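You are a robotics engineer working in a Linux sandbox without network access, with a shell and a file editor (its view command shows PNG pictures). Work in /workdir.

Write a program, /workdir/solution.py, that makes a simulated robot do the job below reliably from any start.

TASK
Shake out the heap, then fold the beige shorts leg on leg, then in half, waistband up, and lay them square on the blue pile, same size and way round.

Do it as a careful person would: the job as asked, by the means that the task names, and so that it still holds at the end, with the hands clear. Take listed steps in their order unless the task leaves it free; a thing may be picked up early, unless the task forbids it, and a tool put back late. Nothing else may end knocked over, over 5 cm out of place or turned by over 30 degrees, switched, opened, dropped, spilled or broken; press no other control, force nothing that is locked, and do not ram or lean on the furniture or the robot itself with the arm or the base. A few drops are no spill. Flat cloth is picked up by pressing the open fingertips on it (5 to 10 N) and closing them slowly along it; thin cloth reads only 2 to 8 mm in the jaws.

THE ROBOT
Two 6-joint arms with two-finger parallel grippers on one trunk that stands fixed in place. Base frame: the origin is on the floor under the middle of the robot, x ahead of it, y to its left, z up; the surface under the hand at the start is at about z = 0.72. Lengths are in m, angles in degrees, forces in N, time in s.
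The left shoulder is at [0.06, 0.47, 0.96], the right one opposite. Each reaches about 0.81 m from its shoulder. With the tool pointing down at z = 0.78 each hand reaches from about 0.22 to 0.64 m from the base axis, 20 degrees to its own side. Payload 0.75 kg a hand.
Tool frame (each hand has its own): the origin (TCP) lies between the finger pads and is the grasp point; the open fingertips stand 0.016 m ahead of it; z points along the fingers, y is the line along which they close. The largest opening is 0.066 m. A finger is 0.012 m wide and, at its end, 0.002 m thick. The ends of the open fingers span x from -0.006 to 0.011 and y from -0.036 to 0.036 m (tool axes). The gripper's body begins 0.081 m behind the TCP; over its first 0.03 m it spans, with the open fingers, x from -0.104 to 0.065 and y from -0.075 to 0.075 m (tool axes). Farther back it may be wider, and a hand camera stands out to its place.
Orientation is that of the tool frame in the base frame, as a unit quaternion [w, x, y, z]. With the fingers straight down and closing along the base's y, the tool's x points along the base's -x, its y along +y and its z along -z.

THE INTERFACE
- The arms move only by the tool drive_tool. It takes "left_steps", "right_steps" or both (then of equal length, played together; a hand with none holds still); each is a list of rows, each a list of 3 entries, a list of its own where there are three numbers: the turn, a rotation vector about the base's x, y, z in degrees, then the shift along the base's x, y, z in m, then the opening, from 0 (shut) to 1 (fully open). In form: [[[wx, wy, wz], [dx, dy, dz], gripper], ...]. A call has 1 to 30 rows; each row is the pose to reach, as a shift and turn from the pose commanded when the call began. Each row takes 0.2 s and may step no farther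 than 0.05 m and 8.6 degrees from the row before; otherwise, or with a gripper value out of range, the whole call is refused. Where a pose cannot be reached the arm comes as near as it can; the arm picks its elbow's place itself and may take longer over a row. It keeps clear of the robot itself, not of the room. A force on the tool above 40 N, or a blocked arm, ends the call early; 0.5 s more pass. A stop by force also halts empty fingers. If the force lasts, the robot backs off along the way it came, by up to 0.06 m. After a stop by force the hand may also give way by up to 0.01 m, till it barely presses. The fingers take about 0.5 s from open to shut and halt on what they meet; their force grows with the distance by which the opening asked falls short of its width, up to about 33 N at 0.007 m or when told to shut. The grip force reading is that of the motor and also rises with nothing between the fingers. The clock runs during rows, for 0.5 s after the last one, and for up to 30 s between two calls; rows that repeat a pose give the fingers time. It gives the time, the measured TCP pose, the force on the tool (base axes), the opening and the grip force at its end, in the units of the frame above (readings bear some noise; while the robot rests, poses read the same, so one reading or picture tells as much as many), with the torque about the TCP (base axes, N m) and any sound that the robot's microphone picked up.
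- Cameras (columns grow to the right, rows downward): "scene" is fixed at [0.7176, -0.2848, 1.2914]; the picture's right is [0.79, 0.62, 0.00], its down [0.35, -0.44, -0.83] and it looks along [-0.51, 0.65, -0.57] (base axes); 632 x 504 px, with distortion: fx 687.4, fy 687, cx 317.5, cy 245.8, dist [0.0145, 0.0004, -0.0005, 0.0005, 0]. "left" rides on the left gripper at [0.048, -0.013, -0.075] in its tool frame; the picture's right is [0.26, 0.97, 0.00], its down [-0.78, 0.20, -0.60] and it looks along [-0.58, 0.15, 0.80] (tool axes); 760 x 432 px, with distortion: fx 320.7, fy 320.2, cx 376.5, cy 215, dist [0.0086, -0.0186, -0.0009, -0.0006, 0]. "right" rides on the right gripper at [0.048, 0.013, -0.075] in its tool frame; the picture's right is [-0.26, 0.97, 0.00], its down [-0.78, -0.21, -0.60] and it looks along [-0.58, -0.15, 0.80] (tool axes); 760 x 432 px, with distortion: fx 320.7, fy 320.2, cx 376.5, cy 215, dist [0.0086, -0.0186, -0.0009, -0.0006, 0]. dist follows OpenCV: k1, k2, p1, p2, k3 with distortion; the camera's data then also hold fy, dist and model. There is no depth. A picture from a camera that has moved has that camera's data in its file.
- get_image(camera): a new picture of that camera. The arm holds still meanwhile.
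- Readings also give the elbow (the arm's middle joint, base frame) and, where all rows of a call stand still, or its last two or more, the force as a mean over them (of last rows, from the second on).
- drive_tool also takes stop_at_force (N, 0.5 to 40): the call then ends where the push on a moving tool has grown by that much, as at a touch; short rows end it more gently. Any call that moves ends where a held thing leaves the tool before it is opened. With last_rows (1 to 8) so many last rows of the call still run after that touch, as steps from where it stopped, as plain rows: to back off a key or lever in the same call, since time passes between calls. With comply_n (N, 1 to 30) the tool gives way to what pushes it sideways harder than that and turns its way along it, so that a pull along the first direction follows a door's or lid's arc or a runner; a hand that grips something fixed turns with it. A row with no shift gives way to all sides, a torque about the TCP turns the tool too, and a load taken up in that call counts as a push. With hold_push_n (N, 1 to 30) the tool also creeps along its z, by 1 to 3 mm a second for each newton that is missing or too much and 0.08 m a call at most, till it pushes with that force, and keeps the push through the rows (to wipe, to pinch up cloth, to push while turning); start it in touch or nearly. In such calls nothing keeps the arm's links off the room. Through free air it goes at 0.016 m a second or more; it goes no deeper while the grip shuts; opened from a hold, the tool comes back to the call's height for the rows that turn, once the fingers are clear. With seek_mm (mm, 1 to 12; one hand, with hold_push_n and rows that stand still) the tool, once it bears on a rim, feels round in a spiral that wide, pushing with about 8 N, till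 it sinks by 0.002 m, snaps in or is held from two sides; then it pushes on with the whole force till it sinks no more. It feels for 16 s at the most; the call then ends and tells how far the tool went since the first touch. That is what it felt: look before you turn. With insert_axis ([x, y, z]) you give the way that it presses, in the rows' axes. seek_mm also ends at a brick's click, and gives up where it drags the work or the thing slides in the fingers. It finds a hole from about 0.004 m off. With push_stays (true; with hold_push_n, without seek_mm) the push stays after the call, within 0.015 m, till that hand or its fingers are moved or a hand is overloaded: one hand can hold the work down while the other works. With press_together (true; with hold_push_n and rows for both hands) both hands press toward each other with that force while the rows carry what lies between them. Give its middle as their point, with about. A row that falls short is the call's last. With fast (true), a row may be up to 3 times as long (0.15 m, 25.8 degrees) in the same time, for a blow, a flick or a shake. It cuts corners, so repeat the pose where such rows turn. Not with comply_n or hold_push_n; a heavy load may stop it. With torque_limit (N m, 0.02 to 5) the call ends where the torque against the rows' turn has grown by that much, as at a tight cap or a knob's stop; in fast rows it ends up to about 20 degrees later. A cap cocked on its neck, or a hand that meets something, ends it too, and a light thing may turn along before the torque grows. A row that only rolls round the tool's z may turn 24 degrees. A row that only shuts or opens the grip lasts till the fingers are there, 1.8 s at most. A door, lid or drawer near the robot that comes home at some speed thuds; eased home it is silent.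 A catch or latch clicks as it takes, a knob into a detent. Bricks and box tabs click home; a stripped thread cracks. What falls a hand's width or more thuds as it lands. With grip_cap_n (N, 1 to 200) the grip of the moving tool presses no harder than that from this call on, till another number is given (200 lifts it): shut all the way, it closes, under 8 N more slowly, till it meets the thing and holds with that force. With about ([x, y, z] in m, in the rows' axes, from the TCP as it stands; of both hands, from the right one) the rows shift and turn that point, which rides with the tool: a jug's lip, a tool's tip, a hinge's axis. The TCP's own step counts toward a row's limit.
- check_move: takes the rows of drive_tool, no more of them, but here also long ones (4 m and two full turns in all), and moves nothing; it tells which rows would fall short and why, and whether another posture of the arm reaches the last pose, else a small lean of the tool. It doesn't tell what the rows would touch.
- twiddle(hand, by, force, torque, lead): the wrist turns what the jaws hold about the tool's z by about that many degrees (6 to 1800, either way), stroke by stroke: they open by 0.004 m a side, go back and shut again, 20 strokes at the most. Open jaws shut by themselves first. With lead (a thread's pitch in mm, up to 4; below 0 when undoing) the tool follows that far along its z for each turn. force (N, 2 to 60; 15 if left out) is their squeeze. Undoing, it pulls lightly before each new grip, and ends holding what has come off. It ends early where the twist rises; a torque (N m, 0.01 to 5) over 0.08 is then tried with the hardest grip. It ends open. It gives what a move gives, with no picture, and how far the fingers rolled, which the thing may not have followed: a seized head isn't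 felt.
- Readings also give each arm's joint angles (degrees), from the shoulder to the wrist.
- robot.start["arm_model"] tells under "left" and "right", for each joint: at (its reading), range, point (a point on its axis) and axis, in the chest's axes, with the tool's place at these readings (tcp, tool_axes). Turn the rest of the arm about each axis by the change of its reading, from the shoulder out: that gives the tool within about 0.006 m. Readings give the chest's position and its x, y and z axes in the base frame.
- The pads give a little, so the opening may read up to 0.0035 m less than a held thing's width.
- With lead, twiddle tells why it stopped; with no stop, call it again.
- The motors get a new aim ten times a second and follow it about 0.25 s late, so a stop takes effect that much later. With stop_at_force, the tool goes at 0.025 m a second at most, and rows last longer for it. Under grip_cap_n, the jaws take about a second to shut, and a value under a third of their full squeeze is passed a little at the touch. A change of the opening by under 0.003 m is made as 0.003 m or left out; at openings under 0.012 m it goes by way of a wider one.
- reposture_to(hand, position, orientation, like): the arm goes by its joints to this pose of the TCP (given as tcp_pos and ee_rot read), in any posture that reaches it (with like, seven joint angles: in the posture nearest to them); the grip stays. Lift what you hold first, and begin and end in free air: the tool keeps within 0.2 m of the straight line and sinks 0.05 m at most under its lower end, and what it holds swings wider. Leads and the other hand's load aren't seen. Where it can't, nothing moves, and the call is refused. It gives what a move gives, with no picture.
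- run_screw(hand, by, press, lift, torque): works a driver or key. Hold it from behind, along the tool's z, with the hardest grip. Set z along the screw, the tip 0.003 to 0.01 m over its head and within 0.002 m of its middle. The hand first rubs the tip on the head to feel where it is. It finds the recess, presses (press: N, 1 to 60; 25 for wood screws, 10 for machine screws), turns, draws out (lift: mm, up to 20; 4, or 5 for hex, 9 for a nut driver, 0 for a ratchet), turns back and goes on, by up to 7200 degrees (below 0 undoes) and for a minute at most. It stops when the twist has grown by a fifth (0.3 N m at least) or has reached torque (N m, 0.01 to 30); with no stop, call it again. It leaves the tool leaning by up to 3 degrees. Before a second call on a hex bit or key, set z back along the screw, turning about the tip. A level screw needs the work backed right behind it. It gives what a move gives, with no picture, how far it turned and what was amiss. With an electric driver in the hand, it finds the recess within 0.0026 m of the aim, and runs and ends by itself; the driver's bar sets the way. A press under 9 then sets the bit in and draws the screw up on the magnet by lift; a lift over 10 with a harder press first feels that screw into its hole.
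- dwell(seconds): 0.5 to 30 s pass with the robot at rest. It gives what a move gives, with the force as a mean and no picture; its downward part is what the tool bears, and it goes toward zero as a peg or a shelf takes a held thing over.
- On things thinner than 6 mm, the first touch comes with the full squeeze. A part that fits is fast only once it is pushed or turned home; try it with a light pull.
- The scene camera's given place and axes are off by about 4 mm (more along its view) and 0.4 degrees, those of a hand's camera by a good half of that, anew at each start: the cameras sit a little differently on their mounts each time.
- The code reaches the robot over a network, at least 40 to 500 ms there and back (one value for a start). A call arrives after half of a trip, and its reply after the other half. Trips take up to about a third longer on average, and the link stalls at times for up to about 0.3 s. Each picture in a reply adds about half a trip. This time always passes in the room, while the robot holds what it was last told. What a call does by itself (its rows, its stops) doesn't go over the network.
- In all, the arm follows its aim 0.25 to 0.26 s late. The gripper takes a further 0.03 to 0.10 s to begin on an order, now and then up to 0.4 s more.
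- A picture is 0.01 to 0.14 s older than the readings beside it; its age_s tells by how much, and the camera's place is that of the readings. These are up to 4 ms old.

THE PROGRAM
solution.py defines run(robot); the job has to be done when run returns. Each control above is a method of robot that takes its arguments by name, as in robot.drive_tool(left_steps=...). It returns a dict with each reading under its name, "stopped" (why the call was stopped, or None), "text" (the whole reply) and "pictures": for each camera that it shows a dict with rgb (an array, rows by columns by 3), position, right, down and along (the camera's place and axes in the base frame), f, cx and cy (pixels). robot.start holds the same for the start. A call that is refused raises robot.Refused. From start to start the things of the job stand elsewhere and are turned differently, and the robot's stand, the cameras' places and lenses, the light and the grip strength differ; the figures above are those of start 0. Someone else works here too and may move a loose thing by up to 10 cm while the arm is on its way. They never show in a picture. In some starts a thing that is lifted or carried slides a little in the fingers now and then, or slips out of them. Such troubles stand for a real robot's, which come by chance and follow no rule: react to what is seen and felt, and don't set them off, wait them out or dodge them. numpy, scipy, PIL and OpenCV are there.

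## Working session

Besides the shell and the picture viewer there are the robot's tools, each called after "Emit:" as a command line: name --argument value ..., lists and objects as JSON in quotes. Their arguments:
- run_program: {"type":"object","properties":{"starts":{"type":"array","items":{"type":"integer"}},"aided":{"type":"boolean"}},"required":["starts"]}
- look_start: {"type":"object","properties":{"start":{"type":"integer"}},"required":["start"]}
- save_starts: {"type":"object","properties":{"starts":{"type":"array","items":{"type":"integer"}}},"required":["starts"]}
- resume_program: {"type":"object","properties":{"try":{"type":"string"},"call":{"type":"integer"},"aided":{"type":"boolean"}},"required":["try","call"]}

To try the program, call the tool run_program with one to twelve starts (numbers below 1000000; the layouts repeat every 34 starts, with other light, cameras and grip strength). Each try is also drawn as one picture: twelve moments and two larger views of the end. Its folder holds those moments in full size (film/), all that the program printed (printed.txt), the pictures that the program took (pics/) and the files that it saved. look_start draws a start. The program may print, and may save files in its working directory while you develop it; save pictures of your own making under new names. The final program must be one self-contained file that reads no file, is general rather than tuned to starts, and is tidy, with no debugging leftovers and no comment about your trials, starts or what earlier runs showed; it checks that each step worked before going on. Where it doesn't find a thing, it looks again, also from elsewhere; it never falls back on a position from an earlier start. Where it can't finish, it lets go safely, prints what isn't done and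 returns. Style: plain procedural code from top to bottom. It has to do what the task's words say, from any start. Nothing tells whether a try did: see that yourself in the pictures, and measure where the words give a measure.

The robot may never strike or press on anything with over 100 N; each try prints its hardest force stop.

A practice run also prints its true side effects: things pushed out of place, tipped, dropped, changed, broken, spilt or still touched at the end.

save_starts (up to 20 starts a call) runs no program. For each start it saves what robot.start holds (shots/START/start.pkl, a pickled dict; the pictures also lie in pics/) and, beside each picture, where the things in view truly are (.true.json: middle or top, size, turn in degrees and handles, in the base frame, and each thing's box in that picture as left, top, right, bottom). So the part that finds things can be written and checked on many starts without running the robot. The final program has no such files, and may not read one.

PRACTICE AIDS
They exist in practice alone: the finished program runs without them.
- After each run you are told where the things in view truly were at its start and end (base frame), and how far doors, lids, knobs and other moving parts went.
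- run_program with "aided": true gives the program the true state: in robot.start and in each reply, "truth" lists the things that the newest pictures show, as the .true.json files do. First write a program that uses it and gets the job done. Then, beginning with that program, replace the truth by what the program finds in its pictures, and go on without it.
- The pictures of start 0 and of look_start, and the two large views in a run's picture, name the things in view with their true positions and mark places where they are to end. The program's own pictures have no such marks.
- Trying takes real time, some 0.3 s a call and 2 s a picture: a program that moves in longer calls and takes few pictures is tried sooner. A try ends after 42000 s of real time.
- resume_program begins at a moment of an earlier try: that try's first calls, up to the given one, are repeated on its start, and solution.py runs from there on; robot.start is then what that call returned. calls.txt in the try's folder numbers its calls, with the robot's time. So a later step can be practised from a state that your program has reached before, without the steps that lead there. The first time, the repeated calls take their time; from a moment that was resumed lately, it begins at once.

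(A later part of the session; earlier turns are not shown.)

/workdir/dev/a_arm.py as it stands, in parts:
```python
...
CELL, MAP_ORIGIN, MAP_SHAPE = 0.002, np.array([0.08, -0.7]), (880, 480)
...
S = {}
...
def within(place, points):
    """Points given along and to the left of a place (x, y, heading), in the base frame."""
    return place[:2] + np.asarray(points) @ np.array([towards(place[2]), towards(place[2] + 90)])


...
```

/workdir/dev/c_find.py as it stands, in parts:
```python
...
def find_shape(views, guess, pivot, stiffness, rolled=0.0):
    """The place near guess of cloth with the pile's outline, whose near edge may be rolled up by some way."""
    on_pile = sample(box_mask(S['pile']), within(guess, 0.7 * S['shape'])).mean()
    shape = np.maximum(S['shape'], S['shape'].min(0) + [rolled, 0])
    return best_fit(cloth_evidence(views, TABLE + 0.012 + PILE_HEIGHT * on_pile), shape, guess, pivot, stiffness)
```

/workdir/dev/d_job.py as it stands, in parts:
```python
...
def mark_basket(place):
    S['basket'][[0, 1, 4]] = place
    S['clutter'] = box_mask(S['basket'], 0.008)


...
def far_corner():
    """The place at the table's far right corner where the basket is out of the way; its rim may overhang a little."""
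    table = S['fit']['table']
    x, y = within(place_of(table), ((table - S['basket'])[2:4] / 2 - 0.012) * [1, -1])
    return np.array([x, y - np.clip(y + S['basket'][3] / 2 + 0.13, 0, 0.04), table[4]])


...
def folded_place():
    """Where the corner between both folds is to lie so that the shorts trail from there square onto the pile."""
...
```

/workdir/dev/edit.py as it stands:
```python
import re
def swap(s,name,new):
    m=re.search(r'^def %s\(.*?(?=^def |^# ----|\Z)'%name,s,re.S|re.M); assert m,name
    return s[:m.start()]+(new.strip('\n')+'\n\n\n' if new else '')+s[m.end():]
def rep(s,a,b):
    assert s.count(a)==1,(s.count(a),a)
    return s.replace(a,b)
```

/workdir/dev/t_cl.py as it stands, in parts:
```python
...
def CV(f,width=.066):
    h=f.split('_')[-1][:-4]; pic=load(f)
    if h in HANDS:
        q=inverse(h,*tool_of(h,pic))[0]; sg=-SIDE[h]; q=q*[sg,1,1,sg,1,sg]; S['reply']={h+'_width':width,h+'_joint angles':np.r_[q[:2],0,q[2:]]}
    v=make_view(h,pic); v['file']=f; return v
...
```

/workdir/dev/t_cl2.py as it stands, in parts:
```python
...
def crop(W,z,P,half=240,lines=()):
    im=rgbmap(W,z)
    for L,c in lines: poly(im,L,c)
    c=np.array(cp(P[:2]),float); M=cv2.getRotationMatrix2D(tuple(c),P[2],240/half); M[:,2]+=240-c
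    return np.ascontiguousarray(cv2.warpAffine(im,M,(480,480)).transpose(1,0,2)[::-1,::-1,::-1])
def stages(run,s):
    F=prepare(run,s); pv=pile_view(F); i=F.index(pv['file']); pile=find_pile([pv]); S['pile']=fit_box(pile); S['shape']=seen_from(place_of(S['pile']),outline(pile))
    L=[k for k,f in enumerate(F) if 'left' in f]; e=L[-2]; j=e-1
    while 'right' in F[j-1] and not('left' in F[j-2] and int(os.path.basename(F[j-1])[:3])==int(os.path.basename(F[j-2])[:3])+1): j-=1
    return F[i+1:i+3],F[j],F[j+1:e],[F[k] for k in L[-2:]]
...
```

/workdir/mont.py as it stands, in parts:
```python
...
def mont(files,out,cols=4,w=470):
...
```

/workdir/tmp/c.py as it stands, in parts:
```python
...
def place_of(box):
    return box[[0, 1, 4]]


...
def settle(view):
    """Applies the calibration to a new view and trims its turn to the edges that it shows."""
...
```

```bash
cd /workdir; cat dev/a_arm.py
```

```text
import re

import cv2
import numpy as np
from scipy.optimize import least_squares
from scipy.spatial.transform import Rotation as Rot

HANDS = ('left', 'right')
SIDE = {'left': 1, 'right': -1}
OTHER = {'left': 'right', 'right': 'left'}
SHOULDER = {h: np.array([0.06, 0.47 * SIDE[h], 0.96]) for h in HANDS}
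UPPER_ARM, FOREARM, HAND, ELBOW_OFFSET = 0.3059, 0.30, 0.20, 11.3
TIP_DEPTH, GRIP_DEPTH, HALF_OPENING = 0.016, 0.012, 0.033
GRIPPER = [(x, side * y, z) for side in (1, -1) for x, y, z in
           ((0, 0.01, 0.015), (0, 0.04, -0.03), (0, 0.08, -0.07), (-0.105, 0.04, -0.07), (0.075, 0.04, -0.07))]
DOWN = Rot.from_quat([0, 1, 0, 0])
TABLE = 0.72
BOARD_THICKNESS, PILE_HEIGHT, BASKET_HEIGHT = 0.008, 0.04, 0.09
UP, BACK = np.array([0.0, 0.0, 1.0]), np.array([-0.9, 0.0])
CELL, MAP_ORIGIN, MAP_SHAPE = 0.002, np.array([0.08, -0.7]), (880, 480)
GREEN, TAN, BLUE, GREY_BLUE, HIDDEN = 1, 2, 3, 4, 5
OPEN_FINGERS = (((0, 135), (280, 113), (280, 150), (135, 432), (0, 432)),
                ((473, 195), (488, 167), (700, 275), (760, 290), (760, 432), (524, 432)))
SHUT_FINGERS = (((700, 432), (696, 305), (540, 246), (481, 212), (380, 146), (253, 190), (177, 172), (115, 250), (105, 432)),)
SURVEY_POSES = ((0.35, 0.4, 1.12, 15, -80), (0.32, 0.22, 1.15, 5, 0), (0.35, 0.42, 1.12, 15, 80),
                (0.42, 0.48, 1.15, 30, 165), (0.42, 0.15, 1.13, 38, 165))
SWING, STAND, NEAREST, FARTHEST = 40, 0.155, 0.255, 0.695
PUSH, SQUEEZE, WALL_GRIP = 9, 14, 20
BITE, SWEEP, MARGIN, HEM, FIRM = 0.04, 0.025, 0.019, 0.035, 0.01
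ONE_CORNER, WHOLE_BAND, BOTH_HEMS, BULKY = {'left': 0.0042, 'right': 0.0052}, 0.0036, 0.003, 0.01
BOTH_LEGS = {h: (0.004, BULKY) for h in HANDS}
INSET, SKID, SLACK, WIDEST_GAP = 0.018, 0.005, 0.02, 0.036
WAIST_SPAN, LIFT = 0.365, 0.045
RISE, LEG, SLANT, ROLL, LEVER = 0.278, 0.2, 0.011, 0.015, 0.185
HEAVIEST, DRIFT, JERK, SPRING_BACK = np.array([-0.028, 0]), -15, -4, np.array([0.013, 0.015, 3])
DOUBLED = np.array([(-0.275, 0.004), (-0.1, -0.003), (0.08, 0), (0.197, 0.012), (0.215, 0.275), (0.08, 0.277), (0, 0.268),
                    (-0.12, 0.242), (-0.26, 0.196)])
HANDIEST = np.array([0.575, 0.105, 103])
PULLS = ((0.19, 0.132), (0.17, 0.165), (0.16, 0.2), (0.16, 0.24))
LEG_TRACK = ((-0.29, 0.31, 0.05), (-0.355, 0.27, 0.02), (-0.355, 0.23, 0.02), (-0.325, 0.17, 0.035), (-0.28, 0.134, 0.04),
             (-0.15, 0.11, 0.04), (-0.07, 0.05, 0.04), (0, 0.028, 0.04))
HALF_TRACK = ((0.335, 0.325, 0.06), (0.325, 0.275, 0.025), (0.275, 0.215, 0.045), (0.18, 0.116, 0.05), (0.14, 0.075, 0.06),
              (0.07, 0.05, 0.04), (0, 0.028, 0.04))
CORNER_TRACK = ((0.2, 0.6), (0.31, 0.42), (0.3, 0.27), (0.15, 0.1), (0.04, 0.035), (0, 0.02))
FAN_TRACK = (((-0.033, 0.295), 1.37, 1.5, 0.1), ((-0.043, 0.32), 1.26, 1, 0.08), ((0.06, 0.04), 1.09, 0, 0.07),
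             ((0.1, -0.072), 1.02, 0, 0.06), ((0.2, -0.077), 0.95, 0, 0.05), ((0.275, -0.07), 0.875, 0, 0.04))
PEELING = ((0.285, 0.03), (0.25, 0.16), (0.16, 0.26), (0.09, 0.305), (0.02, 0.335), (-0.04, 0.38))
NEAT, UNTIDY, CRUMPLED, PATIENCE = 0.025, 0.035, 0.06, 1200

S = {}


# ---------------------------------------------------------------- geometry

def wrap(angle):
    return (angle + 180) % 360 - 180


def heading(v):
    return np.degrees(np.arctan2(v[1], v[0]))


def towards(angle):
    return np.array([np.cos(np.radians(angle)), np.sin(np.radians(angle))])


def unit(v):
    return np.asarray(v, float) / (np.linalg.norm(v, axis=-1, keepdims=True) + 1e-12)


def at(xy, z):
    return np.array([xy[0], xy[1], z], float)


def within(place, points):
    """Points given along and to the left of a place (x, y, heading), in the base frame."""
    return place[:2] + np.asarray(points) @ np.array([towards(place[2]), towards(place[2] + 90)])


def seen_from(place, points):
    """Points of the base frame, along and to the left of a place."""
    return (np.asarray(points) - place[:2]) @ np.array([towards(place[2]), towards(place[2] + 90)]).T


def turn_z(angle):
    return Rot.from_euler('z', angle, degrees=True)


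def orient(yaw, lean=0, lean_to=0):
    """Tool pointing down, its -x along yaw, then tipped so that it points towards lean_to."""
    return Rot.from_rotvec(np.radians(lean) * at(towards(lean_to - 90), 0)) * turn_z(yaw) * DOWN


def azimuth(h, p):
    return heading(np.asarray(p)[:2] - SHOULDER[h][:2])


def distance(h, p):
    return np.linalg.norm(np.asarray(p)[:2] - SHOULDER[h][:2])


def radial(h, p, lean=0, twist=0):
    """Tool leaning outward in the plane of the arm."""
    return orient(azimuth(h, p) + twist, lean, azimuth(h, p))


def forward(h, q):
    """Tool position and rotation matrix from pan, lift, elbow, roll, pitch and twist."""
    upper, fore, wrist = Rot.from_euler('ZYZ', [[q[0], q[1] + ELBOW_OFFSET, 0], [q[0], q[1] + q[2], 0], q[3:]],
                                        degrees=True).as_matrix()
    tool = fore @ wrist
    return SHOULDER[h] + upper[:, 2] * UPPER_ARM + fore[:, 2] * FOREARM + tool[:, 2] * HAND, tool


def inverse(h, p, tool):
    """The joint angles of a pose, and the wrist's place as seen from the shoulder."""
    wrist = np.asarray(p) - HAND * tool.apply(UP) - SHOULDER[h]
    d = np.clip(np.linalg.norm(wrist), 0.1, 0.6)
    bend = 180 - np.degrees(np.arccos((UPPER_ARM ** 2 + FOREARM ** 2 - d * d) / (2 * UPPER_ARM * FOREARM)))
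    lift = np.degrees(np.arctan2(np.hypot(*wrist[:2]), wrist[2])
                      - np.arccos((UPPER_ARM ** 2 + d * d - FOREARM ** 2) / (2 * UPPER_ARM * d)))
    fore = Rot.from_euler('ZY', [heading(wrist), lift + bend], degrees=True)
    roll, pitch, twist = (fore.inv() * tool).as_euler('ZYZ', degrees=True)
    if abs(roll) > 100:
        roll, pitch, twist = wrap(roll + 180), -pitch, wrap(twist + 180)
    return np.array([heading(wrist), lift - ELBOW_OFFSET, bend + ELBOW_OFFSET, roll, pitch, twist]), wrist


def reachable(h, p, tool, spare=0.0):
    """Whether the arm takes this pose with some room left in every joint."""
    q, wrist = inverse(h, p, tool)
    _, lift, _, roll, pitch, twist = q - S['fit'][h][6:]
    out = np.hypot(*wrist[:2]) + spare
    return (0.13 < np.hypot(out, wrist[2]) < 0.592 and out > 0.08 and lift < 68
            and abs(roll) < 85 and 12 < pitch < 120 and abs(twist) < 168)


def reach_pose(h, tip, yaw, least_lean=0, swing=0):
    """Pose with the fingertips at tip and the least lean; tip gives way, upward or inward, if no lean reaches it."""
    tip = np.array(tip, float)
    twist = np.clip(yaw - azimuth(h, tip), -160, 160)
    if tip[0] < NEAREST and tip[2] < 0.85 and least_lean == 0:
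        tool = orient(azimuth(h, tip) + twist, min(45, (NEAREST - tip[0]) / 0.0013), 180)
        return tip - GRIP_DEPTH * tool.apply(UP), tool
    for _ in range(70):
        most_lean = max(least_lean, int(np.interp(tip[2], (0.755, 0.85), (48, 90))))
        for lean in [*range(least_lean, most_lean + 1, 3), *range(least_lean - 3, -1, -3)]:
            tool = orient(azimuth(h, tip) + twist, lean, azimuth(h, tip) + swing)
            p = tip - GRIP_DEPTH * tool.apply(UP)
            if reachable(h, p, tool, 0.012):
                return p, tool
        outward = towards(azimuth(h, tip)) * np.sign(distance(h, tip) - 0.4)
        tip += 0.008 * (UP if tip[2] < 0.8 and distance(h, tip) > 0.4 else at(-outward, 0))
    return p, tool


def with_errors(h, p, tool, sign):
    """A pose as read turned into the true one (sign 1), or the other way round (sign -1)."""
    q = inverse(h, p, tool)[0]
    before, after = forward(h, q), forward(h, q + sign * S['fit'][h][6:])
    return [p + after[0] - before[0], Rot.from_matrix(after[1] @ before[1].T) * tool]


# ---------------------------------------------------------------- moving

def reading(h):
    w, x, y, z = S['reply'][h + '_ee_rot']
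    return [np.array(S['reply'][h + '_tcp_pos']), Rot.from_quat([x, y, z, w])]


def measured(h):
    return with_errors(h, *reading(h), 1)


def fingertip(h):
    p, tool = measured(h)
    return p + GRIP_DEPTH * tool.apply(UP)


def between(h, a, b, s, by_joints):
    """Pose part way from a to b, either by the joints or straight with the tool turning along with the arm."""
    grip = a[2] + (b[2] - a[2]) * s
    if by_joints:
        ends = [inverse(h, *e[:2])[0] for e in (a, b)]
        p, axes = forward(h, ends[0] + (ends[1] - ends[0]) * s)
        return [p, Rot.from_matrix(axes), grip]
    ends = [(turn_z(-azimuth(h, e[0])) * e[1] * DOWN.inv()).as_euler('YXZ') for e in (a, b)]
    p = a[0] + (b[0] - a[0]) * s
    return [p, turn_z(azimuth(h, p)) * Rot.from_euler('YXZ', ends[0] + (ends[1] - ends[0]) * s) * DOWN, grip]


def row_sizes(paths):
    return np.array([(np.linalg.norm(a[0] - b[0]), np.degrees((a[1] * b[1].inv()).magnitude()))
                     for rows in paths for a, b in zip(rows, rows[1:])])


def way(p=None, tool=None, grip=None, step=0.048, rows=1, by_joints=False):
    """A waypoint; what is left out stays as it is. step is the longest row, rows their least number."""
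    return {'pose': [None if p is None else np.array(p, float), tool, grip], 'step': step, 'rows': rows,
            'by_joints': by_joints}


def plan(ways):
    """The poses to send for these waypoints, row by row, and the row at which each waypoint is reached."""
    path, arrivals = {h: [S['sent'][h][:2] + S[h][2:]] for h in ways}, []
    for points in zip(*ways.values()):
        goal, least = {}, 1
        for h, w in zip(ways, points):
            w['pose'] = pose = [old if new is None else new for old, new in zip(S[h], w['pose'])]
            least = max(least, w['rows'], int(np.ceil(np.linalg.norm(pose[0] - S[h][0]) / w['step'] - 1e-6)))
            S[h], goal[h] = list(pose), with_errors(h, *pose[:2], -1) + pose[2:]
        for count in range(least, least + 60):
            shares = np.arange(count + 1) / count
            if not arrivals and any(w['by_joints'] for w in points):
                shares = np.r_[0, np.linspace(0.35 / count, 1, count + 1)]
            part = {h: [between(h, path[h][-1], goal[h], s, w['by_joints'] or count > least + 20) for s in shares]
                    for h, w in zip(ways, points)}
            if (row_sizes(part.values()) < [0.14, 24]).all():
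                break
        for h in ways:
            path[h] += part[h][1:]
        arrivals.append(len(path[h]) - 1)
    return path, arrivals


def has_arrived(h, pose):
    p, tool = reading(h)
    return np.linalg.norm(p - pose[0]) < 0.022 and (tool * pose[1].inv()).magnitude() < np.radians(8)


def move(ways, hold=0, tries=3, **options):
    """Drives each hand through its waypoints, all in step; after a stop it goes on more slowly. False if it fell short."""
    path, arrivals = plan(ways)
    path = {h: rows + rows[-1:] * hold for h, rows in path.items()}
    fast = {'fast': True} if (row_sizes(path.values()) > [0.0498, 8.5]).any() else {}
    for first in range(0, arrivals[-1] + hold, 30):
        steps = {h + '_steps': [[np.degrees((r[1] * rows[first][1].inv()).as_rotvec()).round(4).tolist(),
                                 (r[0] - rows[first][0]).round(6).tolist(), float(np.clip(r[2], 0, 1))]
                                for r in rows[first + 1:first + 31]] for h, rows in path.items()}
        try:
            reply = S['reply'] = S['robot'].drive_tool(**steps, **fast, **options)
        except S['robot'].Refused:
            import traceback; note('REFUSED', traceback.format_exc()[-200:])  # DEV
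            for h, rows in path.items():
                S[h], S['sent'][h] = measured(h) + rows[first][2:], rows[first]
            return False
        short = ' '.join(str(reply[key]) for key in reply if 'reach' in key)
        if reply['stopped'] or short and not all(has_arrived(h, rows[:first + 31][-1]) for h, rows in path.items()):
            note('STOPPED', reply['stopped'], short, arrivals)  # DEV
            row = first + int((re.findall(r'row (\d+)', reply['stopped'] or short) + [1])[0])
            for h in ways:
                S[h], S['sent'][h] = measured(h) + path[h][row][2:], reading(h)
            done = int(np.searchsorted(arrivals[:-1], row)) + bool(short)
            if tries == 1 or done == len(arrivals):
                return False
            rest = {h: [dict(w, step=min(w['step'], 0.04)) for w in points[done:]] for h, points in ways.items()}
            return move(rest, hold, tries - 1, **options)
    S['sent'].update({h: rows[-1] for h, rows in path.items()})
    return True
```

```bash
cd /workdir; cat dev/c_find.py
```

```text
def find_cloth(views):
    """Where the beige cloth covers the table, and where bare table was seen."""
    kinds = np.array([top_view(view, TABLE + 0.006) for view in views])
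    bare = morph((kinds == GREEN).any(0), cv2.MORPH_OPEN, 0.004)
    tan = (kinds == TAN).any(0) & ~bare & box_mask(S['fit']['table'], -0.006) & ~box_mask(S['fit']['board'], 0.008)
    found = blobs(morph(morph(tan, cv2.MORPH_CLOSE, 0.002), cv2.MORPH_OPEN, 0.002))
    warmth = np.zeros(MAP_SHAPE)
    for view, kind in zip(views, kinds):
        rgb = top_view(view, TABLE + 0.006, 'rgb') + 3.0
        warmth += (kind == TAN) * (1 - rgb[..., 2] / rgb[..., 0])
    warmth /= np.maximum((kinds == TAN).sum(0), 1)
    found = [blob for blob in found if cells_of(blob)[:, 1].min() < S['fit']['board'][1]]
    return max(found, key=lambda blob: (warmth[blob] ** 2).sum()) if found else None, bare


def find_corners(cloth, bare, size=7):
    """The corners of the cloth's outline that stand against bare table, judged over about twice size cells each way."""
    line = outline(cloth)
    length = np.r_[0, np.cumsum(np.linalg.norm(np.diff(line[::2], axis=0), axis=1))]
    line = np.stack([np.interp(np.arange(0, length[-1], CELL), length, axis) for axis in line[::2].T], 1)
    back, ahead = unit(np.roll(line, size, 0) - line), unit(np.roll(line, -size, 0) - line)
    opening = (heading(back.T) - heading(ahead.T)) % 360
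    near_bare = morph(bare, cv2.MORPH_DILATE, 0.008)
    corners = []
    for i in np.flatnonzero(opening < 140):
        if np.roll(opening, 8 - i)[:17].argmin() != 8:
            continue
        arms = [line[(i + way_round * (size // 2 + np.arange(2 * size))) % len(line)] for way_round in (1, -1)]
        edges = [unit(arm[size:].mean(0) - arm[:size].mean(0)) for arm in arms]
        angle = (heading(edges[1]) - heading(edges[0])) % 360
        if not 40 < angle < 135 or sample(near_bare, np.vstack(arms)).mean() < 0.8:
            continue
        reach = np.linalg.solve(np.array([edges[0], -edges[1]]).T, arms[1].mean(0) - arms[0].mean(0))
        point = arms[0].mean(0) + reach[0] * edges[0]
        ring = point + 3.2 * size * CELL * towards(np.arange(0, 360, 5)).T
        corners.append({'point': point, 'edges': edges, 'angle': angle, 'blunt': np.linalg.norm(line - point, axis=1).min(),
                        'crowd': sample(cloth, ring).mean()})
    return corners


def find_tip(cloth, point, outward):
    """The bit of the cloth near point that lies farthest outward, as a list of one corner or of none."""
    cells = cells_of(cloth)
    near = cells[np.linalg.norm(cells - point, axis=1) < 0.07]
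    if len(near) == 0:
        return []
    tip = near[near @ outward > (near @ outward).max() - CELL].mean(0)
    inward = heading(cells[np.linalg.norm(cells - tip, axis=1) < 0.035].mean(0) - tip)
    return [{'point': tip, 'edges': [towards(inward - 45), towards(inward + 45)], 'blunt': 0.0}]


def roundness(corner):
    """Small for the sharp square corner of a waistband, large for a fold."""
    return corner['blunt'] / 0.002 + abs(corner['angle'] - 90) / 12 + abs(corner['crowd'] - 0.26) / 0.04


def edge_point(cloth, point, outward, lane=0.012):
    """Where the cloth ends on the way outward through point."""
    along, across = np.meshgrid(np.arange(-0.07, 0.07, CELL), np.linspace(-lane, lane, 7))
    inside = sample(cloth, point + along[..., None] * outward + across[..., None] * towards(heading(outward) + 90))
    return point + outward * (along[inside].max() if inside.any() else 0.0)


def edge_line(cloth, a, b):
    """A place on the edge that runs about from a to b with the cloth on its left, headed along it."""
    outward = towards(heading(b - a) - 90)
    edge = np.array([edge_point(cloth, a + (b - a) * s, outward, CELL) for s in np.linspace(0.08, 0.92, 20)])
    fit = cv2.fitLine(np.float32(edge), cv2.DIST_L1, 0, 1e-4, 1e-4).ravel()
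    return np.r_[fit[2:], heading(fit[:2] * np.sign(fit[:2] @ (b - a)))]


def waist_ends(cloth, left, right):
    """The two ends of the waistband's edge, which lies towards the robot from about left to about right."""
    edge, ends = edge_line(cloth, left, right), []
    outward = towards(edge[2] - 90)
    for guess, sideways in ((left, -towards(edge[2])), (right, towards(edge[2]))):
        end = within(edge, (seen_from(edge, guess)[0], 0.024))
        end = edge_point(cloth, end, sideways, 0.006) + 0.024 * outward
        ends.append(edge_point(cloth, end - 0.022 * sideways, outward) + 0.022 * sideways)
    return ends


def find_inseam(view, hem, down):
    """Where the legs meet on the line of the hems: at the sharpest line that runs along them."""
    offsets = np.arange(0.1, -0.1, -CELL / 2)
    line = hem + offsets[:, None] * towards(heading(down) + 90)
    grid = line - np.arange(0.012, 0.09, CELL)[:, None, None] * down
    pixels = np.float32(project(view, np.dstack([grid, np.full(grid.shape[:2], TABLE + 0.012)])))
    red = np.float32(view['rgb'][..., 0]) + 10
    strip = np.log(cv2.remap(red, pixels, None, cv2.INTER_LINEAR, borderMode=cv2.BORDER_REPLICATE))
    fine, coarse = (cv2.GaussianBlur(strip, (0, 0), blur, sigmaY=2) for blur in (1.2, 2.4))
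    sharp = cv2.GaussianBlur(((fine - coarse) ** 2).mean(0)[None], (0, 0), 12)[0]
    return line[np.argmax(sharp * (1 - (offsets / 0.1) ** 2) ** 2)]


def fold_corner(cloth, planned):
    """Where the second fold is to meet the first one, headed down the legs of the doubled shorts."""
    place = planned
    for _ in range(2):
        fold = edge_line(cloth, *within(place, [(-0.2, 0), (0.06, 0)]))
        waist = edge_line(cloth, *within(place, [(-RISE, 0.18), (-RISE, 0.04)]))
        hem = edge_line(cloth, *within(place, [(LEG, 0.07), (LEG, 0.25)]))
        along = seen_from(fold, [waist[:2], hem[:2], planned[:2]])[:, 0] + [S['pile'][2], -LEG - 0.004, -0.004] - ROLL
        place = np.r_[within(fold, (np.clip(along[0], np.median(along) - 0.008, np.median(along) + 0.008), 0)), fold[2]]
    note('along', along - along[2])  # DEV
    return place


def misfit(cloth, shape, ignored=False):
    """How far the cloth sticks out of an outline's hull or falls short of the outline, away from board and ignored cells."""
    inside, hull = polygon_mask(shape), polygon_mask(cv2.convexHull(np.float32(shape))[:, 0])
    counted = ~(box_mask(S['fit']['board'], 0.03) | ignored)
    return max(-depth_in(a)[b & counted].min(initial=0) for a, b in ((hull, cloth), (cloth, inside)))


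def doubled_misfit(cloth, place):
    """The same for the outline of shorts that lie leg on leg."""
    middle, shape = within(place, DOUBLED.mean(0)), DOUBLED - DOUBLED.mean(0)
    place = best_fit(np.float32(cloth) * 2 - 1, shape, np.r_[middle, place[2]], middle, 0.3, 15)
    return misfit(cloth, within(place, shape))


def cloth_shift(view, cloth, point):
    """How far the cloth's outline near point lies from its place in the map; None if it is gone."""
    kind, centre, span = top_view(view, TABLE + 0.008), tuple(np.round(to_cell(point))), 12
    tan = (kind == TAN) & ~box_mask(S['fit']['board'], 0.012)
    seen = cv2.getRectSubPix(np.float32(tan) - np.isin(kind, (GREEN, BLUE, GREY_BLUE)), (49, 49), centre)
    if np.abs(seen).sum() < 200:
        return np.zeros(2)
    known = cv2.getRectSubPix(np.float32(cloth) * 2 - 1, (49 + 2 * span,) * 2, centre)
    agreement = cv2.matchTemplate(known, seen, cv2.TM_CCORR).ravel() / np.abs(seen).sum()
    shifts = (span - np.mgrid[:2 * span + 1, :2 * span + 1][::-1].reshape(2, -1).T) * CELL
    best = np.argmax(agreement - 2.5 * np.linalg.norm(shifts, axis=1))
    note('track', np.round(shifts[best] * 1000), float(agreement[best]))  # DEV
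    return shifts[best] if agreement[best] > 0.55 else None


def cast(view, line, height, level):
    """The cells of a level that the view shows in line with an outline this high above the table."""
    eye = view['place']
    return polygon_mask(eye[:2] + (line - eye[:2]) * (eye[2] - level) / (eye[2] - TABLE - height))


def cloth_evidence(views, level):
    """Cell by cell, 1 where the views show cloth at this level, -1 where they show none, 0 where they can't tell."""
    seen = np.zeros(MAP_SHAPE, np.float32)
    for view in views:
        kind, top = top_view(view, level), cast(view, within(place_of(S['pile']), S['shape']), PILE_HEIGHT, level)
        wood = morph(cast(view, box_corners(S['fit']['board']), BOARD_THICKNESS, level) & ~top, cv2.MORPH_DILATE, 0.006)
        seen += np.float32((kind == TAN) & ~wood) - np.isin(kind, (GREEN, BLUE))
    return np.clip(seen, -1, 1)


def basket_evidence(views):
    """The same for the grey basket, at the level of its rim."""
    seen, level = np.zeros(MAP_SHAPE, np.float32), TABLE + BASKET_HEIGHT
    for view in views:
        kind, table = top_view(view, level), cast(view, box_corners(S['fit']['table']), 0, level)
        seen += np.isin(kind, (BLUE, GREY_BLUE)) | (kind == 0) & morph(table, cv2.MORPH_ERODE, 0.01)
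        seen -= 4 * (kind == GREEN) + (kind == TAN)
    return np.clip(seen, -1, 1) * (box_mask(S['fit']['table'], 0.03) & ~box_mask(S['fit']['board'], 0.08))


def find_basket(views):
    """A box around the basket's rim, or None."""
    grey = morph(morph(basket_evidence(views) > 0, cv2.MORPH_CLOSE, 0.006), cv2.MORPH_OPEN, 0.04)
    found = [blob for blob in blobs(grey) if cells_of(blob)[:, 1].max() < S['fit']['board'][1]]
    return fit_box(found[0]) if found else None


def best_fit(seen, shape, guess, pivot, stiffness, span=35):
    """The place near guess where an outline covers most evidence; it turns freely about pivot, and shifts against stiffness."""
    half, fits = 125, []
    patch = cv2.getRectSubPix(cv2.GaussianBlur(seen, (0, 0), 4), (2 * (half + span) + 1,) * 2, tuple(to_cell(guess)))
    shifts = (np.mgrid[:2 * span + 1, :2 * span + 1][::-1].reshape(2, -1).T - span) * CELL
    for turn in range(-25, 26):
        line = np.int32(np.round(within(np.array([half, half, guess[2] + turn]), shape / CELL)))
        stencil = cv2.fillPoly(np.zeros((2 * half + 1,) * 2, np.float32), [line], 1)
        swing = within(np.r_[pivot, turn], guess[:2] - pivot) - guess[:2]
        score = cv2.matchTemplate(patch, stencil, cv2.TM_CCORR).ravel() - stiffness * ((shifts - swing) ** 2).sum(1) / CELL ** 2
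        fits.append((score.max() - 0.3 * turn ** 2, guess + np.r_[shifts[score.argmax()], turn]))
    return max(fits, key=lambda fit: fit[0])[1]


def find_shape(views, guess, pivot, stiffness, rolled=0.0):
    """The place near guess of cloth with the pile's outline, whose near edge may be rolled up by some way."""
    on_pile = sample(box_mask(S['pile']), within(guess, 0.7 * S['shape'])).mean()
    shape = np.maximum(S['shape'], S['shape'].min(0) + [rolled, 0])
    return best_fit(cloth_evidence(views, TABLE + 0.012 + PILE_HEIGHT * on_pile), shape, guess, pivot, stiffness)
```

```bash
cd /workdir; cat dev/t_cl8.py; cat dev/t_cl.py; cat dev/t_cl2.py; ls runs | tail -5; nproc
```

```text
from t_cl6 import *
for run in map(int,sys.argv[1].split(',')):
  for s in sorted(int(d.split('start')[1]) for d in glob.glob(f'/workdir/runs/{run:03d}_start*')):
    D_,fo,T,E=stages(run,s); S['clutter']=np.zeros(MAP_SHAPE,bool)
    if S['basket'] is not None: mark_basket(far_corner())
    corner=folded_place(); hand=np.r_[within(corner,(0,-.035)),corner[2]]
    guess=np.r_[within(hand,S['pile'][2:4]*[.5,-.5]-[.03,-.04]),corner[2]]; behind=box_mask(np.r_[within(hand,(0,.1)),.28,.4,corner[2]])
    W=[settle(CV(fo))]; cloth,place=find_cloth(W)[0],find_shape(W,guess,hand[:2],1)
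    hull=cv2.convexHull(np.float32(S['shape']))[:,0]
    a=misfit(cloth,within(place,S['shape']),behind); b=misfit(cloth,within(place,hull),behind); c=misfit(cloth,box_corners(np.r_[place[:2],S['pile'][2:4],place[2]]),behind)
    V_=[settle(CV(f)) for f in E]; seen=cloth_evidence(V_,.775); P=place_of(S['pile'])
    beyond=-depth_in(box_mask(S['pile'])); beige=morph((seen>0)&(beyond<.1)&box_mask(S['fit']['table'],-.04),cv2.MORPH_OPEN,.006)
    blue=morph(np.all([top_view(v,.755)==BLUE for v in V_],0),cv2.MORPH_OPEN,.004); blue2=morph(seen<0,cv2.MORPH_OPEN,.004); dep=depth_in(polygon_mask(within(P,S['shape'])))
    pl=find_shape(V_,P,P[:2],.3); miss=np.abs(seen_from(P,within(pl,S['shape']))-S['shape']).max()
    print(s,'folded out shape/hull/box %2.0f %2.0f %2.0f short %2.0f | end beyond %3.0f blue %2.0f %2.0f miss %2.0f'%tuple(1000*np.array([a[0],b[0],c[0],a[1],beyond[beige].max(initial=-.099),dep[blue].max(initial=0),dep[blue2].max(initial=0),miss])),(seen_from(P,pl[:2])*1000).round(),round(pl[2]-P[2]),flush=True)
"""t_cl.py RUN starts cols w : end states of clean runs, from the program's own pictures"""
from t_base import *
import glob
def tool_of(h,pic):
    A=np.array([pic['right'],pic['down'],pic['along']]); sg=SIDE[h]
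    B=np.array([[.26*sg,.97,0],[-.78,.205*sg,-.6],[-.58,.15*sg,.8]]); R=Rot.align_vectors(A,B)[0]
    return np.array(pic['position'])-R.apply([.048,-.013*sg,-.075]),R
def CV(f,width=.066):
    h=f.split('_')[-1][:-4]; pic=load(f)
    if h in HANDS:
        q=inverse(h,*tool_of(h,pic))[0]; sg=-SIDE[h]; q=q*[sg,1,1,sg,1,sg]; S['reply']={h+'_width':width,h+'_joint angles':np.r_[q[:2],0,q[2:]]}
    v=make_view(h,pic); v['file']=f; return v
def files(run,s): return sorted(glob.glob(f'/workdir/runs/{run:03d}_start{s}/pics/*.png'))
def prepare(run,s):
    F=files(run,s); c=f'/workdir/tmp/cl_{run}_{s}.pkl'
    if os.path.exists(c): S.update(pickle.load(open(c,'rb'))); return F
    W=[CV(f) for f in F[:13]]
    S['fit']={'scene':np.zeros(6),'left':np.zeros(12),'right':np.zeros(12)}; S['fit']['table']=guess_table(W); calibrate(W,(0.15,0.08,0.04))
    S['fit']['board']=guess_board(W,fit_box(find_pile(W))); calibrate(W,(0.04,0.02)); p=find_pile(W); S['pile']=fit_box(p); S['shape']=seen_from(place_of(S['pile']),outline(p)); S['basket']=find_basket(W)
    pickle.dump({k:S[k] for k in('fit','pile','shape','basket')},open(c,'wb')); return F
def pile_view(F):
    for f in [f for f in F[13:] if 'left' in f][::-1]:
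        v=settle(CV(f)); k=top_view(v,.755)
        if (k[box_mask(S['pile'],-.02)]==BLUE).mean()>.85 and v['place'][2]>1.2 and np.linalg.norm(v['place'][:2]-S['pile'][:2])<.25: return v
def measure(run,s):
    F=prepare(run,s); pv=pile_view(F); E=[settle(CV(f)) for f in [f for f in F if 'left' in f][-2:]]
    pile=find_pile([pv]) if pv is not None else None
    if pile is not None: S['pile']=fit_box(pile); S['shape']=seen_from(place_of(S['pile']),outline(pile))
    P=place_of(S['pile']); m=blobs(morph((cloth_evidence(E,.772)>0)&box_mask(S['pile'],.08),cv2.MORPH_OPEN,.004))
    im=rgbmap(E,.772); poly(im,within(P,S['shape']),(255,0,0)); txt='no cloth'
    if m:
        q=seen_from(P,outline(m[0])); o=np.r_[S['shape'].min(0)-q.min(0),q.max(0)-S['shape'].max(0)]*1000; poly(im,outline(m[0]),(255,255,0))
        inside=polygon_mask(within(P,S['shape']))
        txt='near %+.0f right %+.0f far %+.0f left %+.0f | size %+.0f %+.0f | out %.0f short %.0f'%(*o,o[0]+o[2],o[1]+o[3],-1000*depth_in(inside)[m[0]].min(),-1000*depth_in(m[0])[inside].min())
    c=np.array(cp(P[:2]),float); M=cv2.getRotationMatrix2D(tuple(c),P[2],1); M[:,2]+=240-c
    return txt,np.ascontiguousarray(cv2.warpAffine(im,M,(480,480)).transpose(1,0,2)[::-1,::-1,::-1]),pv
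if __name__=='__main__':
    run=int(sys.argv[1]); ims=[]
    starts=sorted(int(d.split('start')[1]) for d in glob.glob(f'/workdir/runs/{run:03d}_start*')) if sys.argv[2]=='all' else map(int,sys.argv[2].split(','))
    for s in starts:
        txt,im,pv=measure(run,s); print(s,txt,'' if pv is not None else '(no pile view)'); ims.append(lab(im,str(s)))
    mont(ims,'/workdir/tmp/a.png',int(sys.argv[3]),int(sys.argv[4]))
"""t_cl2.py RUN starts w : doubled, folded, tow pictures, end"""
from t_cl import *
def crop(W,z,P,half=240,lines=()):
    im=rgbmap(W,z)
    for L,c in lines: poly(im,L,c)
    c=np.array(cp(P[:2]),float); M=cv2.getRotationMatrix2D(tuple(c),P[2],240/half); M[:,2]+=240-c
    return np.ascontiguousarray(cv2.warpAffine(im,M,(480,480)).transpose(1,0,2)[::-1,::-1,::-1])
def stages(run,s):
    F=prepare(run,s); pv=pile_view(F); i=F.index(pv['file']); pile=find_pile([pv]); S['pile']=fit_box(pile); S['shape']=seen_from(place_of(S['pile']),outline(pile))
    L=[k for k,f in enumerate(F) if 'left' in f]; e=L[-2]; j=e-1
    while 'right' in F[j-1] and not('left' in F[j-2] and int(os.path.basename(F[j-1])[:3])==int(os.path.basename(F[j-2])[:3])+1): j-=1
    return F[i+1:i+3],F[j],F[j+1:e],[F[k] for k in L[-2:]]
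if __name__=='__main__':
  run=int(sys.argv[1]); ims=[]
  for s in map(int,sys.argv[2].split(',')):
    D_,fo,T,E=stages(run,s); P=place_of(S['pile']); sh=(within(P,S['shape']),(255,0,0))
    W=[settle(CV(f)) for f in D_]; m=find_cloth(W)[0]; ims.append(lab(crop(W,.728,np.r_[cells_of(m).mean(0),13],290),str(s)))
    W=[settle(CV(fo))]; m=find_cloth(W)[0]; ims.append(crop(W,.732,np.r_[cells_of(m).mean(0),-25]))
    for k in (1,3,len(T)-2): W=[settle(CV(T[k]))]; ims.append(lab(crop(W,.76,np.r_[within(P,(0,-.16+.035*k)),P[2]],290,[sh]),'%d/%d'%(k+1,len(T))))
    ims.append(crop([settle(CV(f)) for f in E],.772,P,240,[sh]))
  mont(ims,'/workdir/tmp/a.png',6,int(sys.argv[3]))
053_start575
053_start576
053_start577
053_start578
053_start584
2
```

```bash
cd /workdir; cat dev/t_cl7.py; cat dev/t_cl9.py; cat dev/ed53.py | head -40; sed -n 1,140p dev/b_see.py
```

```text
"""t_cl7.py RUN starts cols w : end states with the pile's outline (red) and its box +-25 mm (white)"""
from t_cl2 import *
run=int(sys.argv[1]); ims=[]
starts=sorted(int(d.split('start')[1]) for d in glob.glob(f'/workdir/runs/{run:03d}_start*')) if sys.argv[2]=='all' else map(int,sys.argv[2].split(','))
for s in starts:
    F=prepare(run,s); pv=pile_view(F); E=[settle(CV(f)) for f in [f for f in F if 'left' in f][-2:]]
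    pile=find_pile([pv]) if pv is not None else None
    if pile is not None: S['pile']=fit_box(pile); S['shape']=seen_from(place_of(S['pile']),outline(pile))
    P=place_of(S['pile']); im=crop(E,.772,P,200); k=480/200/2/1e-3*1e-3*1000
    to=lambda q:np.int32(np.round(240-np.asarray(q)[:,::-1]*k))
    cv2.polylines(im,[to(S['shape'])],True,(0,0,255),1)
    for m in(.025,-.025):
        h=S['pile'][2:4]/2+m; cv2.polylines(im,[to(np.array([[1,1],[1,-1],[-1,-1],[-1,1]])*h)],True,(255,255,255),1)
    print(s,S['pile'][2:4].round(3),'' if pv is not None else 'no pile view'); ims.append(lab(im,str(s)))
mont(ims,'/workdir/tmp/a.png',int(sys.argv[3]),int(sys.argv[4]))
"""t_cl9.py run:start,... w : folded view and every tow picture"""
from t_cl2 import *
ims=[]
for item in sys.argv[1].split(','):
    run,s=map(int,item.split(':')); D_,fo,T,E=stages(run,s); P=place_of(S['pile']); sh=(within(P,S['shape']),(255,0,0))
    T=([fo]+T+T[-1:]*3)[:8]
    for k,f in enumerate(T):
        if k!=1: ims.append(lab(crop([settle(CV(f))],.755,np.r_[within(P,(0,-.2+.025*k)),P[2]],300,[sh]),'%d/%d'%(s,k)))
mont(ims,'/workdir/tmp/a.png',7,int(sys.argv[2]))
from edit import *
a,c,d=(open(f'/workdir/dev/{f}_052.py').read() for f in ('a_arm','c_find','d_job'))
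a=rep(a,"np.array([0.015, 0.016, 3])","np.array([0.013, 0.015, 3])")
a=rep(a,"0.278, 0.2, 0.015, 0.015, 0.185","0.278, 0.2, 0.011, 0.015, 0.185")
a=rep(a,"NEAT, UNTIDY, CRUMPLED, PATIENCE = 0.025, np.array([0.038, 0.044]), 0.06, 1200","NEAT, UNTIDY, CRUMPLED, PATIENCE = 0.025, 0.035, 0.06, 1200")
c=swap(c,'misfit','''
def misfit(cloth, shape, ignored=False):
    """How far the cloth sticks out of an outline's hull or falls short of the outline, away from board and ignored cells."""
    inside, hull = polygon_mask(shape), polygon_mask(cv2.convexHull(np.float32(shape))[:, 0])
    counted = ~(box_mask(S['fit']['board'], 0.03) | ignored)
    return max(-depth_in(a)[b & counted].min(initial=0) for a, b in ((hull, cloth), (cloth, inside)))
''')
c=rep(c,'"""The larger of the two for the outline of shorts that lie leg on leg."""','"""The same for the outline of shorts that lie leg on leg."""')
c=rep(c,"return misfit(cloth, within(place, shape)).max()","return misfit(cloth, within(place, shape))")
d=rep(d,"""and how far their outline is off the pile's.\"\"\"
    tag('folded')""","""and whether their outline is about the pile's.\"\"\"
    tag('folded')""")
d=rep(d,"""            return place, misfit(cloth, within(place, S['shape']), behind_hand)
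    return guess, np.full(2, np.inf)""","""            return place, misfit(cloth, within(place, S['shape']), behind_hand) < CRUMPLED
    return guess, False""")
d=swap(d,'fold_half','''
def fold_half(doubled):
    """Folds the doubled shorts in half; gives where they lie, or None, and whether they are fit to be stacked."""
    corner = lay_in_half() if see_pile() and take_fold_line(doubled) else None
    return (None, False) if corner is None else see_folded(corner)
''')
d=swap(d,'fold_and_stack','''
def fold_and_stack():
    """Gives None when the shorts lie folded on the pile, else what is left undone."""
    while has_time():
        flat = shake_out()
        doubled = fold_legs(*flat) if flat else None
        place, neat = (None, False) if doubled is None else fold_half(doubled)
        if neat:
            return stack(place)
        if place is not None and not has_time():
            return stack(place) or 'the shorts lie on the pile, but they are not folded neatly'
        if place is not None:
            abandon(place)
        put_down()

# ---------------------------------------------------------------- cameras

def finger_mask(h, shape):
    """Pixels of a hand's picture that its own fingers hide."""
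    mask = np.zeros(shape, np.uint8)
    if h in HANDS:
        fingers = OPEN_FINGERS if S['reply'][h + '_width'] > HALF_OPENING else SHUT_FINGERS
        mask = cv2.dilate(cv2.fillPoly(mask, [np.array(finger) for finger in fingers], 1), disc(16))
    return (mask[:, ::-1] if h == 'right' else mask) > 0


def disc(radius):
    return cv2.getStructuringElement(cv2.MORPH_ELLIPSE, (2 * int(radius) + 1,) * 2)


def colour_kinds(rgb):
    """The colour class of each pixel, with red and blue balanced on the table's green."""
    r, g, b = cv2.split(cv2.GaussianBlur(rgb, (0, 0), 1.0) + 3)
    burnt = r > 250
    green = (r < 0.95 * g) & (b < g) & (r + b < 1.82 * g) & (g > 60)
    darkest, redness = 45, 0.96
    if green.sum() > 2000:
        gain = np.clip(np.sqrt(1.08 / np.median(b[green] / r[green])), 0.92, 1.05)
        r, b, darkest = r / gain, b * gain, max(darkest, 0.42 * np.median(g[green]))
        redness = np.clip(1.2 * np.median(r[green] / g[green]), 0.96, 1.02)
    kind = np.zeros(r.shape, np.uint8)
    kind[(b > 1.06 * r) & (b > 1.02 * g) & (b > 35)] = GREY_BLUE
    kind[(b > 1.3 * r) & (b > 1.2 * g) & (b > 35)] = BLUE
    kind[(r < 0.95 * g) & (b < 0.99 * g) & (r + b < 1.86 * g) & (g > 28)] = GREEN
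    kind[(r > redness * g) & (b < 0.93 * r) & (r > darkest) | burnt] = TAN
    return kind


def make_view(h, picture):
    """A picture with its colour classes and the joint readings that go with it."""
    view = dict(picture, hand=h, place=np.array(picture['position'], float),
                axes=np.array([picture['right'], picture['down'], picture['along']], float),
                lens=np.array([[picture['f'], 0, picture['cx']], [0, picture['fy'], picture['cy']], [0, 0, 1]]),
                dist=np.array(picture['dist'], float))
    view['given'] = view['place'], view['axes']
    if h in HANDS:
        sign = -SIDE[h]
        view['joints'] = np.array(S['reply'][h + '_joint angles'])[[0, 1, 3, 4, 5, 6]] * [sign, 1, 1, sign, 1, sign]
    view['kind'] = colour_kinds(np.asarray(picture['rgb'], np.float32))
    view['kind'][finger_mask(h, view['kind'].shape)] = HIDDEN
    view['rim'] = green_rim(view)
    return view


def camera_rays(view, pixels):
    flat = cv2.undistortPoints(np.array(pixels, float).reshape(-1, 1, 2), view['lens'], view['dist']).reshape(-1, 2)
    return unit(np.c_[flat, np.ones(len(flat))])


def project(view, points):
    local = (np.asarray(points) - view['place']) @ view['axes'].T
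    depth = np.maximum(local[..., 2], 1e-4)
    x, y = np.clip(local[..., 0] / depth, -9, 9), np.clip(local[..., 1] / depth, -9, 9)
    k1, k2, p1, p2, k3 = view['dist']
    r = np.minimum(x * x + y * y, 2.5)
    gain = 1 + k1 * r + k2 * r ** 2 + k3 * r ** 3
    return np.stack([view['cx'] + view['f'] * (x * gain + 2 * p1 * x * y + p2 * (r + 2 * x * x)),
                     view['cy'] + view['fy'] * (y * gain + p1 * (r + 2 * y * y) + 2 * p2 * x * y)], -1)


def green_rim(view):
    """Rays to the borders of the table's green, and the normal of the plane each border runs in."""
    green = cv2.morphologyEx(np.uint8(view['kind'] == GREEN), cv2.MORPH_OPEN, disc(1))
    clear = cv2.erode(np.uint8(~np.isin(view['kind'], (HIDDEN, BLUE))), disc(5), borderValue=0)
    here, ahead = [np.zeros((1, 2))], [np.ones((1, 2))]
    for line in cv2.findContours(green, cv2.RETR_LIST, cv2.CHAIN_APPROX_NONE)[0]:
        line = line[:, 0]
        if len(line) > 100:
            after, before = np.roll(line, -8, 0), np.roll(line, 8, 0)
            straight = np.linalg.norm((after + before) / 2 - line, axis=1) < 1.3
            keep = straight & (clear[line[:, 1], line[:, 0]] > 0) & (np.arange(len(line)) % 5 == 0)
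            along = unit(after - before)
            border = line + 0.5 * along[:, ::-1] * [-1, 1]
            here.append(border[keep])
            ahead.append((border + along)[keep])
    rays = camera_rays(view, np.vstack(here))
    return rays, unit(np.cross(rays, camera_rays(view, np.vstack(ahead))))


def box_corners(box):
    """Corners of (x, y, length, width, yaw), anticlockwise."""
    half = np.array([[1, 1], [-1, 1], [-1, -1], [1, -1]]) * box[2:4] / 2
    return box[:2] + half[:, :1] * towards(box[4]) + half[:, 1:] * towards(box[4] + 90)


def place_of(box):
    return box[[0, 1, 4]]


def landmarks(place, table, board):
    """The edges of table and board that border on green as seen from place: their two ends."""
    edges = []
    for box, top in ((table, TABLE), (board, TABLE + BOARD_THICKNESS)):
        if box is not None:
            corners = box_corners(box)
            for a, b in zip(corners, np.roll(corners, -1, 0)):
                z = TABLE if (place[:2] - a) @ towards(heading(b - a) - 90) > 0 else top
                edges.append([at(a, z), at(b, z)][::1 if box is table else -1])
    return np.array(edges)


def match_edges(view, place, axes, edges, tolerance):
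    """For each border ray, the edge it lies on, or -1."""
    rays, normals = view['rim'][0] @ axes, view['rim'][1] @ axes
    a, b = edges[:, 0] - place, edges[:, 1] - place
    planes = unit(np.cross(a, b))
    miss = np.abs(rays @ planes.T)
    miss[(rays @ np.cross(planes, a).T < 0) | (rays @ np.cross(b, planes).T < 0) | (normals @ planes.T < 0.975)] = 9
    return np.where(miss.min(1) < tolerance, miss.argmin(1), -1)


def edge_misses(view, place, axes, edges, match):
    planes = unit(np.cross(edges[:, 0] - place, edges[:, 1] - place))
    return (view['rim'][0][match >= 0] @ axes * planes[match[match >= 0]]).sum(1)


def true_camera(view, errors):
    """Place and axes of a camera, and how far its tool is off, given joint and mount errors."""
    place, axes = view['given']
    shift, turn = np.zeros(3), np.eye(3)
    if 'joints' in view:
        read, true = forward(view['hand'], view['joints']), forward(view['hand'], view['joints'] + errors[6:])
        shift, turn = true[0] - read[0], true[1] @ read[1].T
        place = true[0] + turn @ (place - read[0])
    axes = cv2.Rodrigues(np.radians(errors[3:6]))[0] @ axes @ turn.T
    return place + errors[:3] @ axes, axes, shift


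def calibrate(views, tolerances):
    """Fits the table, the board and each camera's errors so that all views agree on their edges."""
    mount = [0.0025] * 3 + [0.25] * 3
    spread = {'table': [0.05, 0.2, 0.05, 0.2, 1], 'board': [0.02] * 4 + [5], 'scene': [0.004] * 3 + [0.4] * 3,
              'left': mount + [1, 1, 1, 3, 3, 3], 'right': mount + [1, 1, 1, 3, 3, 3]}
    fit = S['fit']
```

```bash
cd /workdir/dev; cat > t_cl10.py <<'E'
"""t_cl10.py run:start,... cols w : folded view beside the end view"""
from t_cl2 import *
ims=[]
for item in sys.argv[1].split(','):
    run,s=map(int,item.split(':')); D_,fo,T,E=stages(run,s); P=place_of(S['pile']); sh=(within(P,S['shape']),(255,0,0))
    S['clutter']=np.zeros(MAP_SHAPE,bool)
    if S['basket'] is not None: mark_basket(far_corner())
    corner=folded_place(); hand=np.r_[within(corner,(0,-.035)),corner[2]]
    guess=np.r_[within(hand,S['pile'][2:4]*[.5,-.5]-[.03,-.04]),corner[2]]
    W=[settle(CV(fo))]; place=find_shape(W,guess,hand[:2],1)
    ims.append(lab(crop(W,.732,place,200,[(within(place,S['shape']),(255,0,0))]),str(s)))
    ims.append(crop([settle(CV(f)) for f in E],.772,P,200,[sh]))
mont(ims,'/workdir/tmp/a.png',int(sys.argv[2]),int(sys.argv[3]))
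E
time python3 t_cl10.py 53:571,53:572,53:577,51:554,52:557,52:562,53:568,53:569,53:570,53:573,53:574,53:575 6 330
```

```text
Traceback (most recent call last):
  File "/workdir/dev/t_cl10.py", line 7, in <module>
    if S['basket'] is not None: mark_basket(far_corner())
                                ^^^^^^^^^^^
NameError: name 'mark_basket' is not defined. Did you mean: 'find_basket'?

real	0m1.853s
user	0m1.034s
sys	0m0.227s
```

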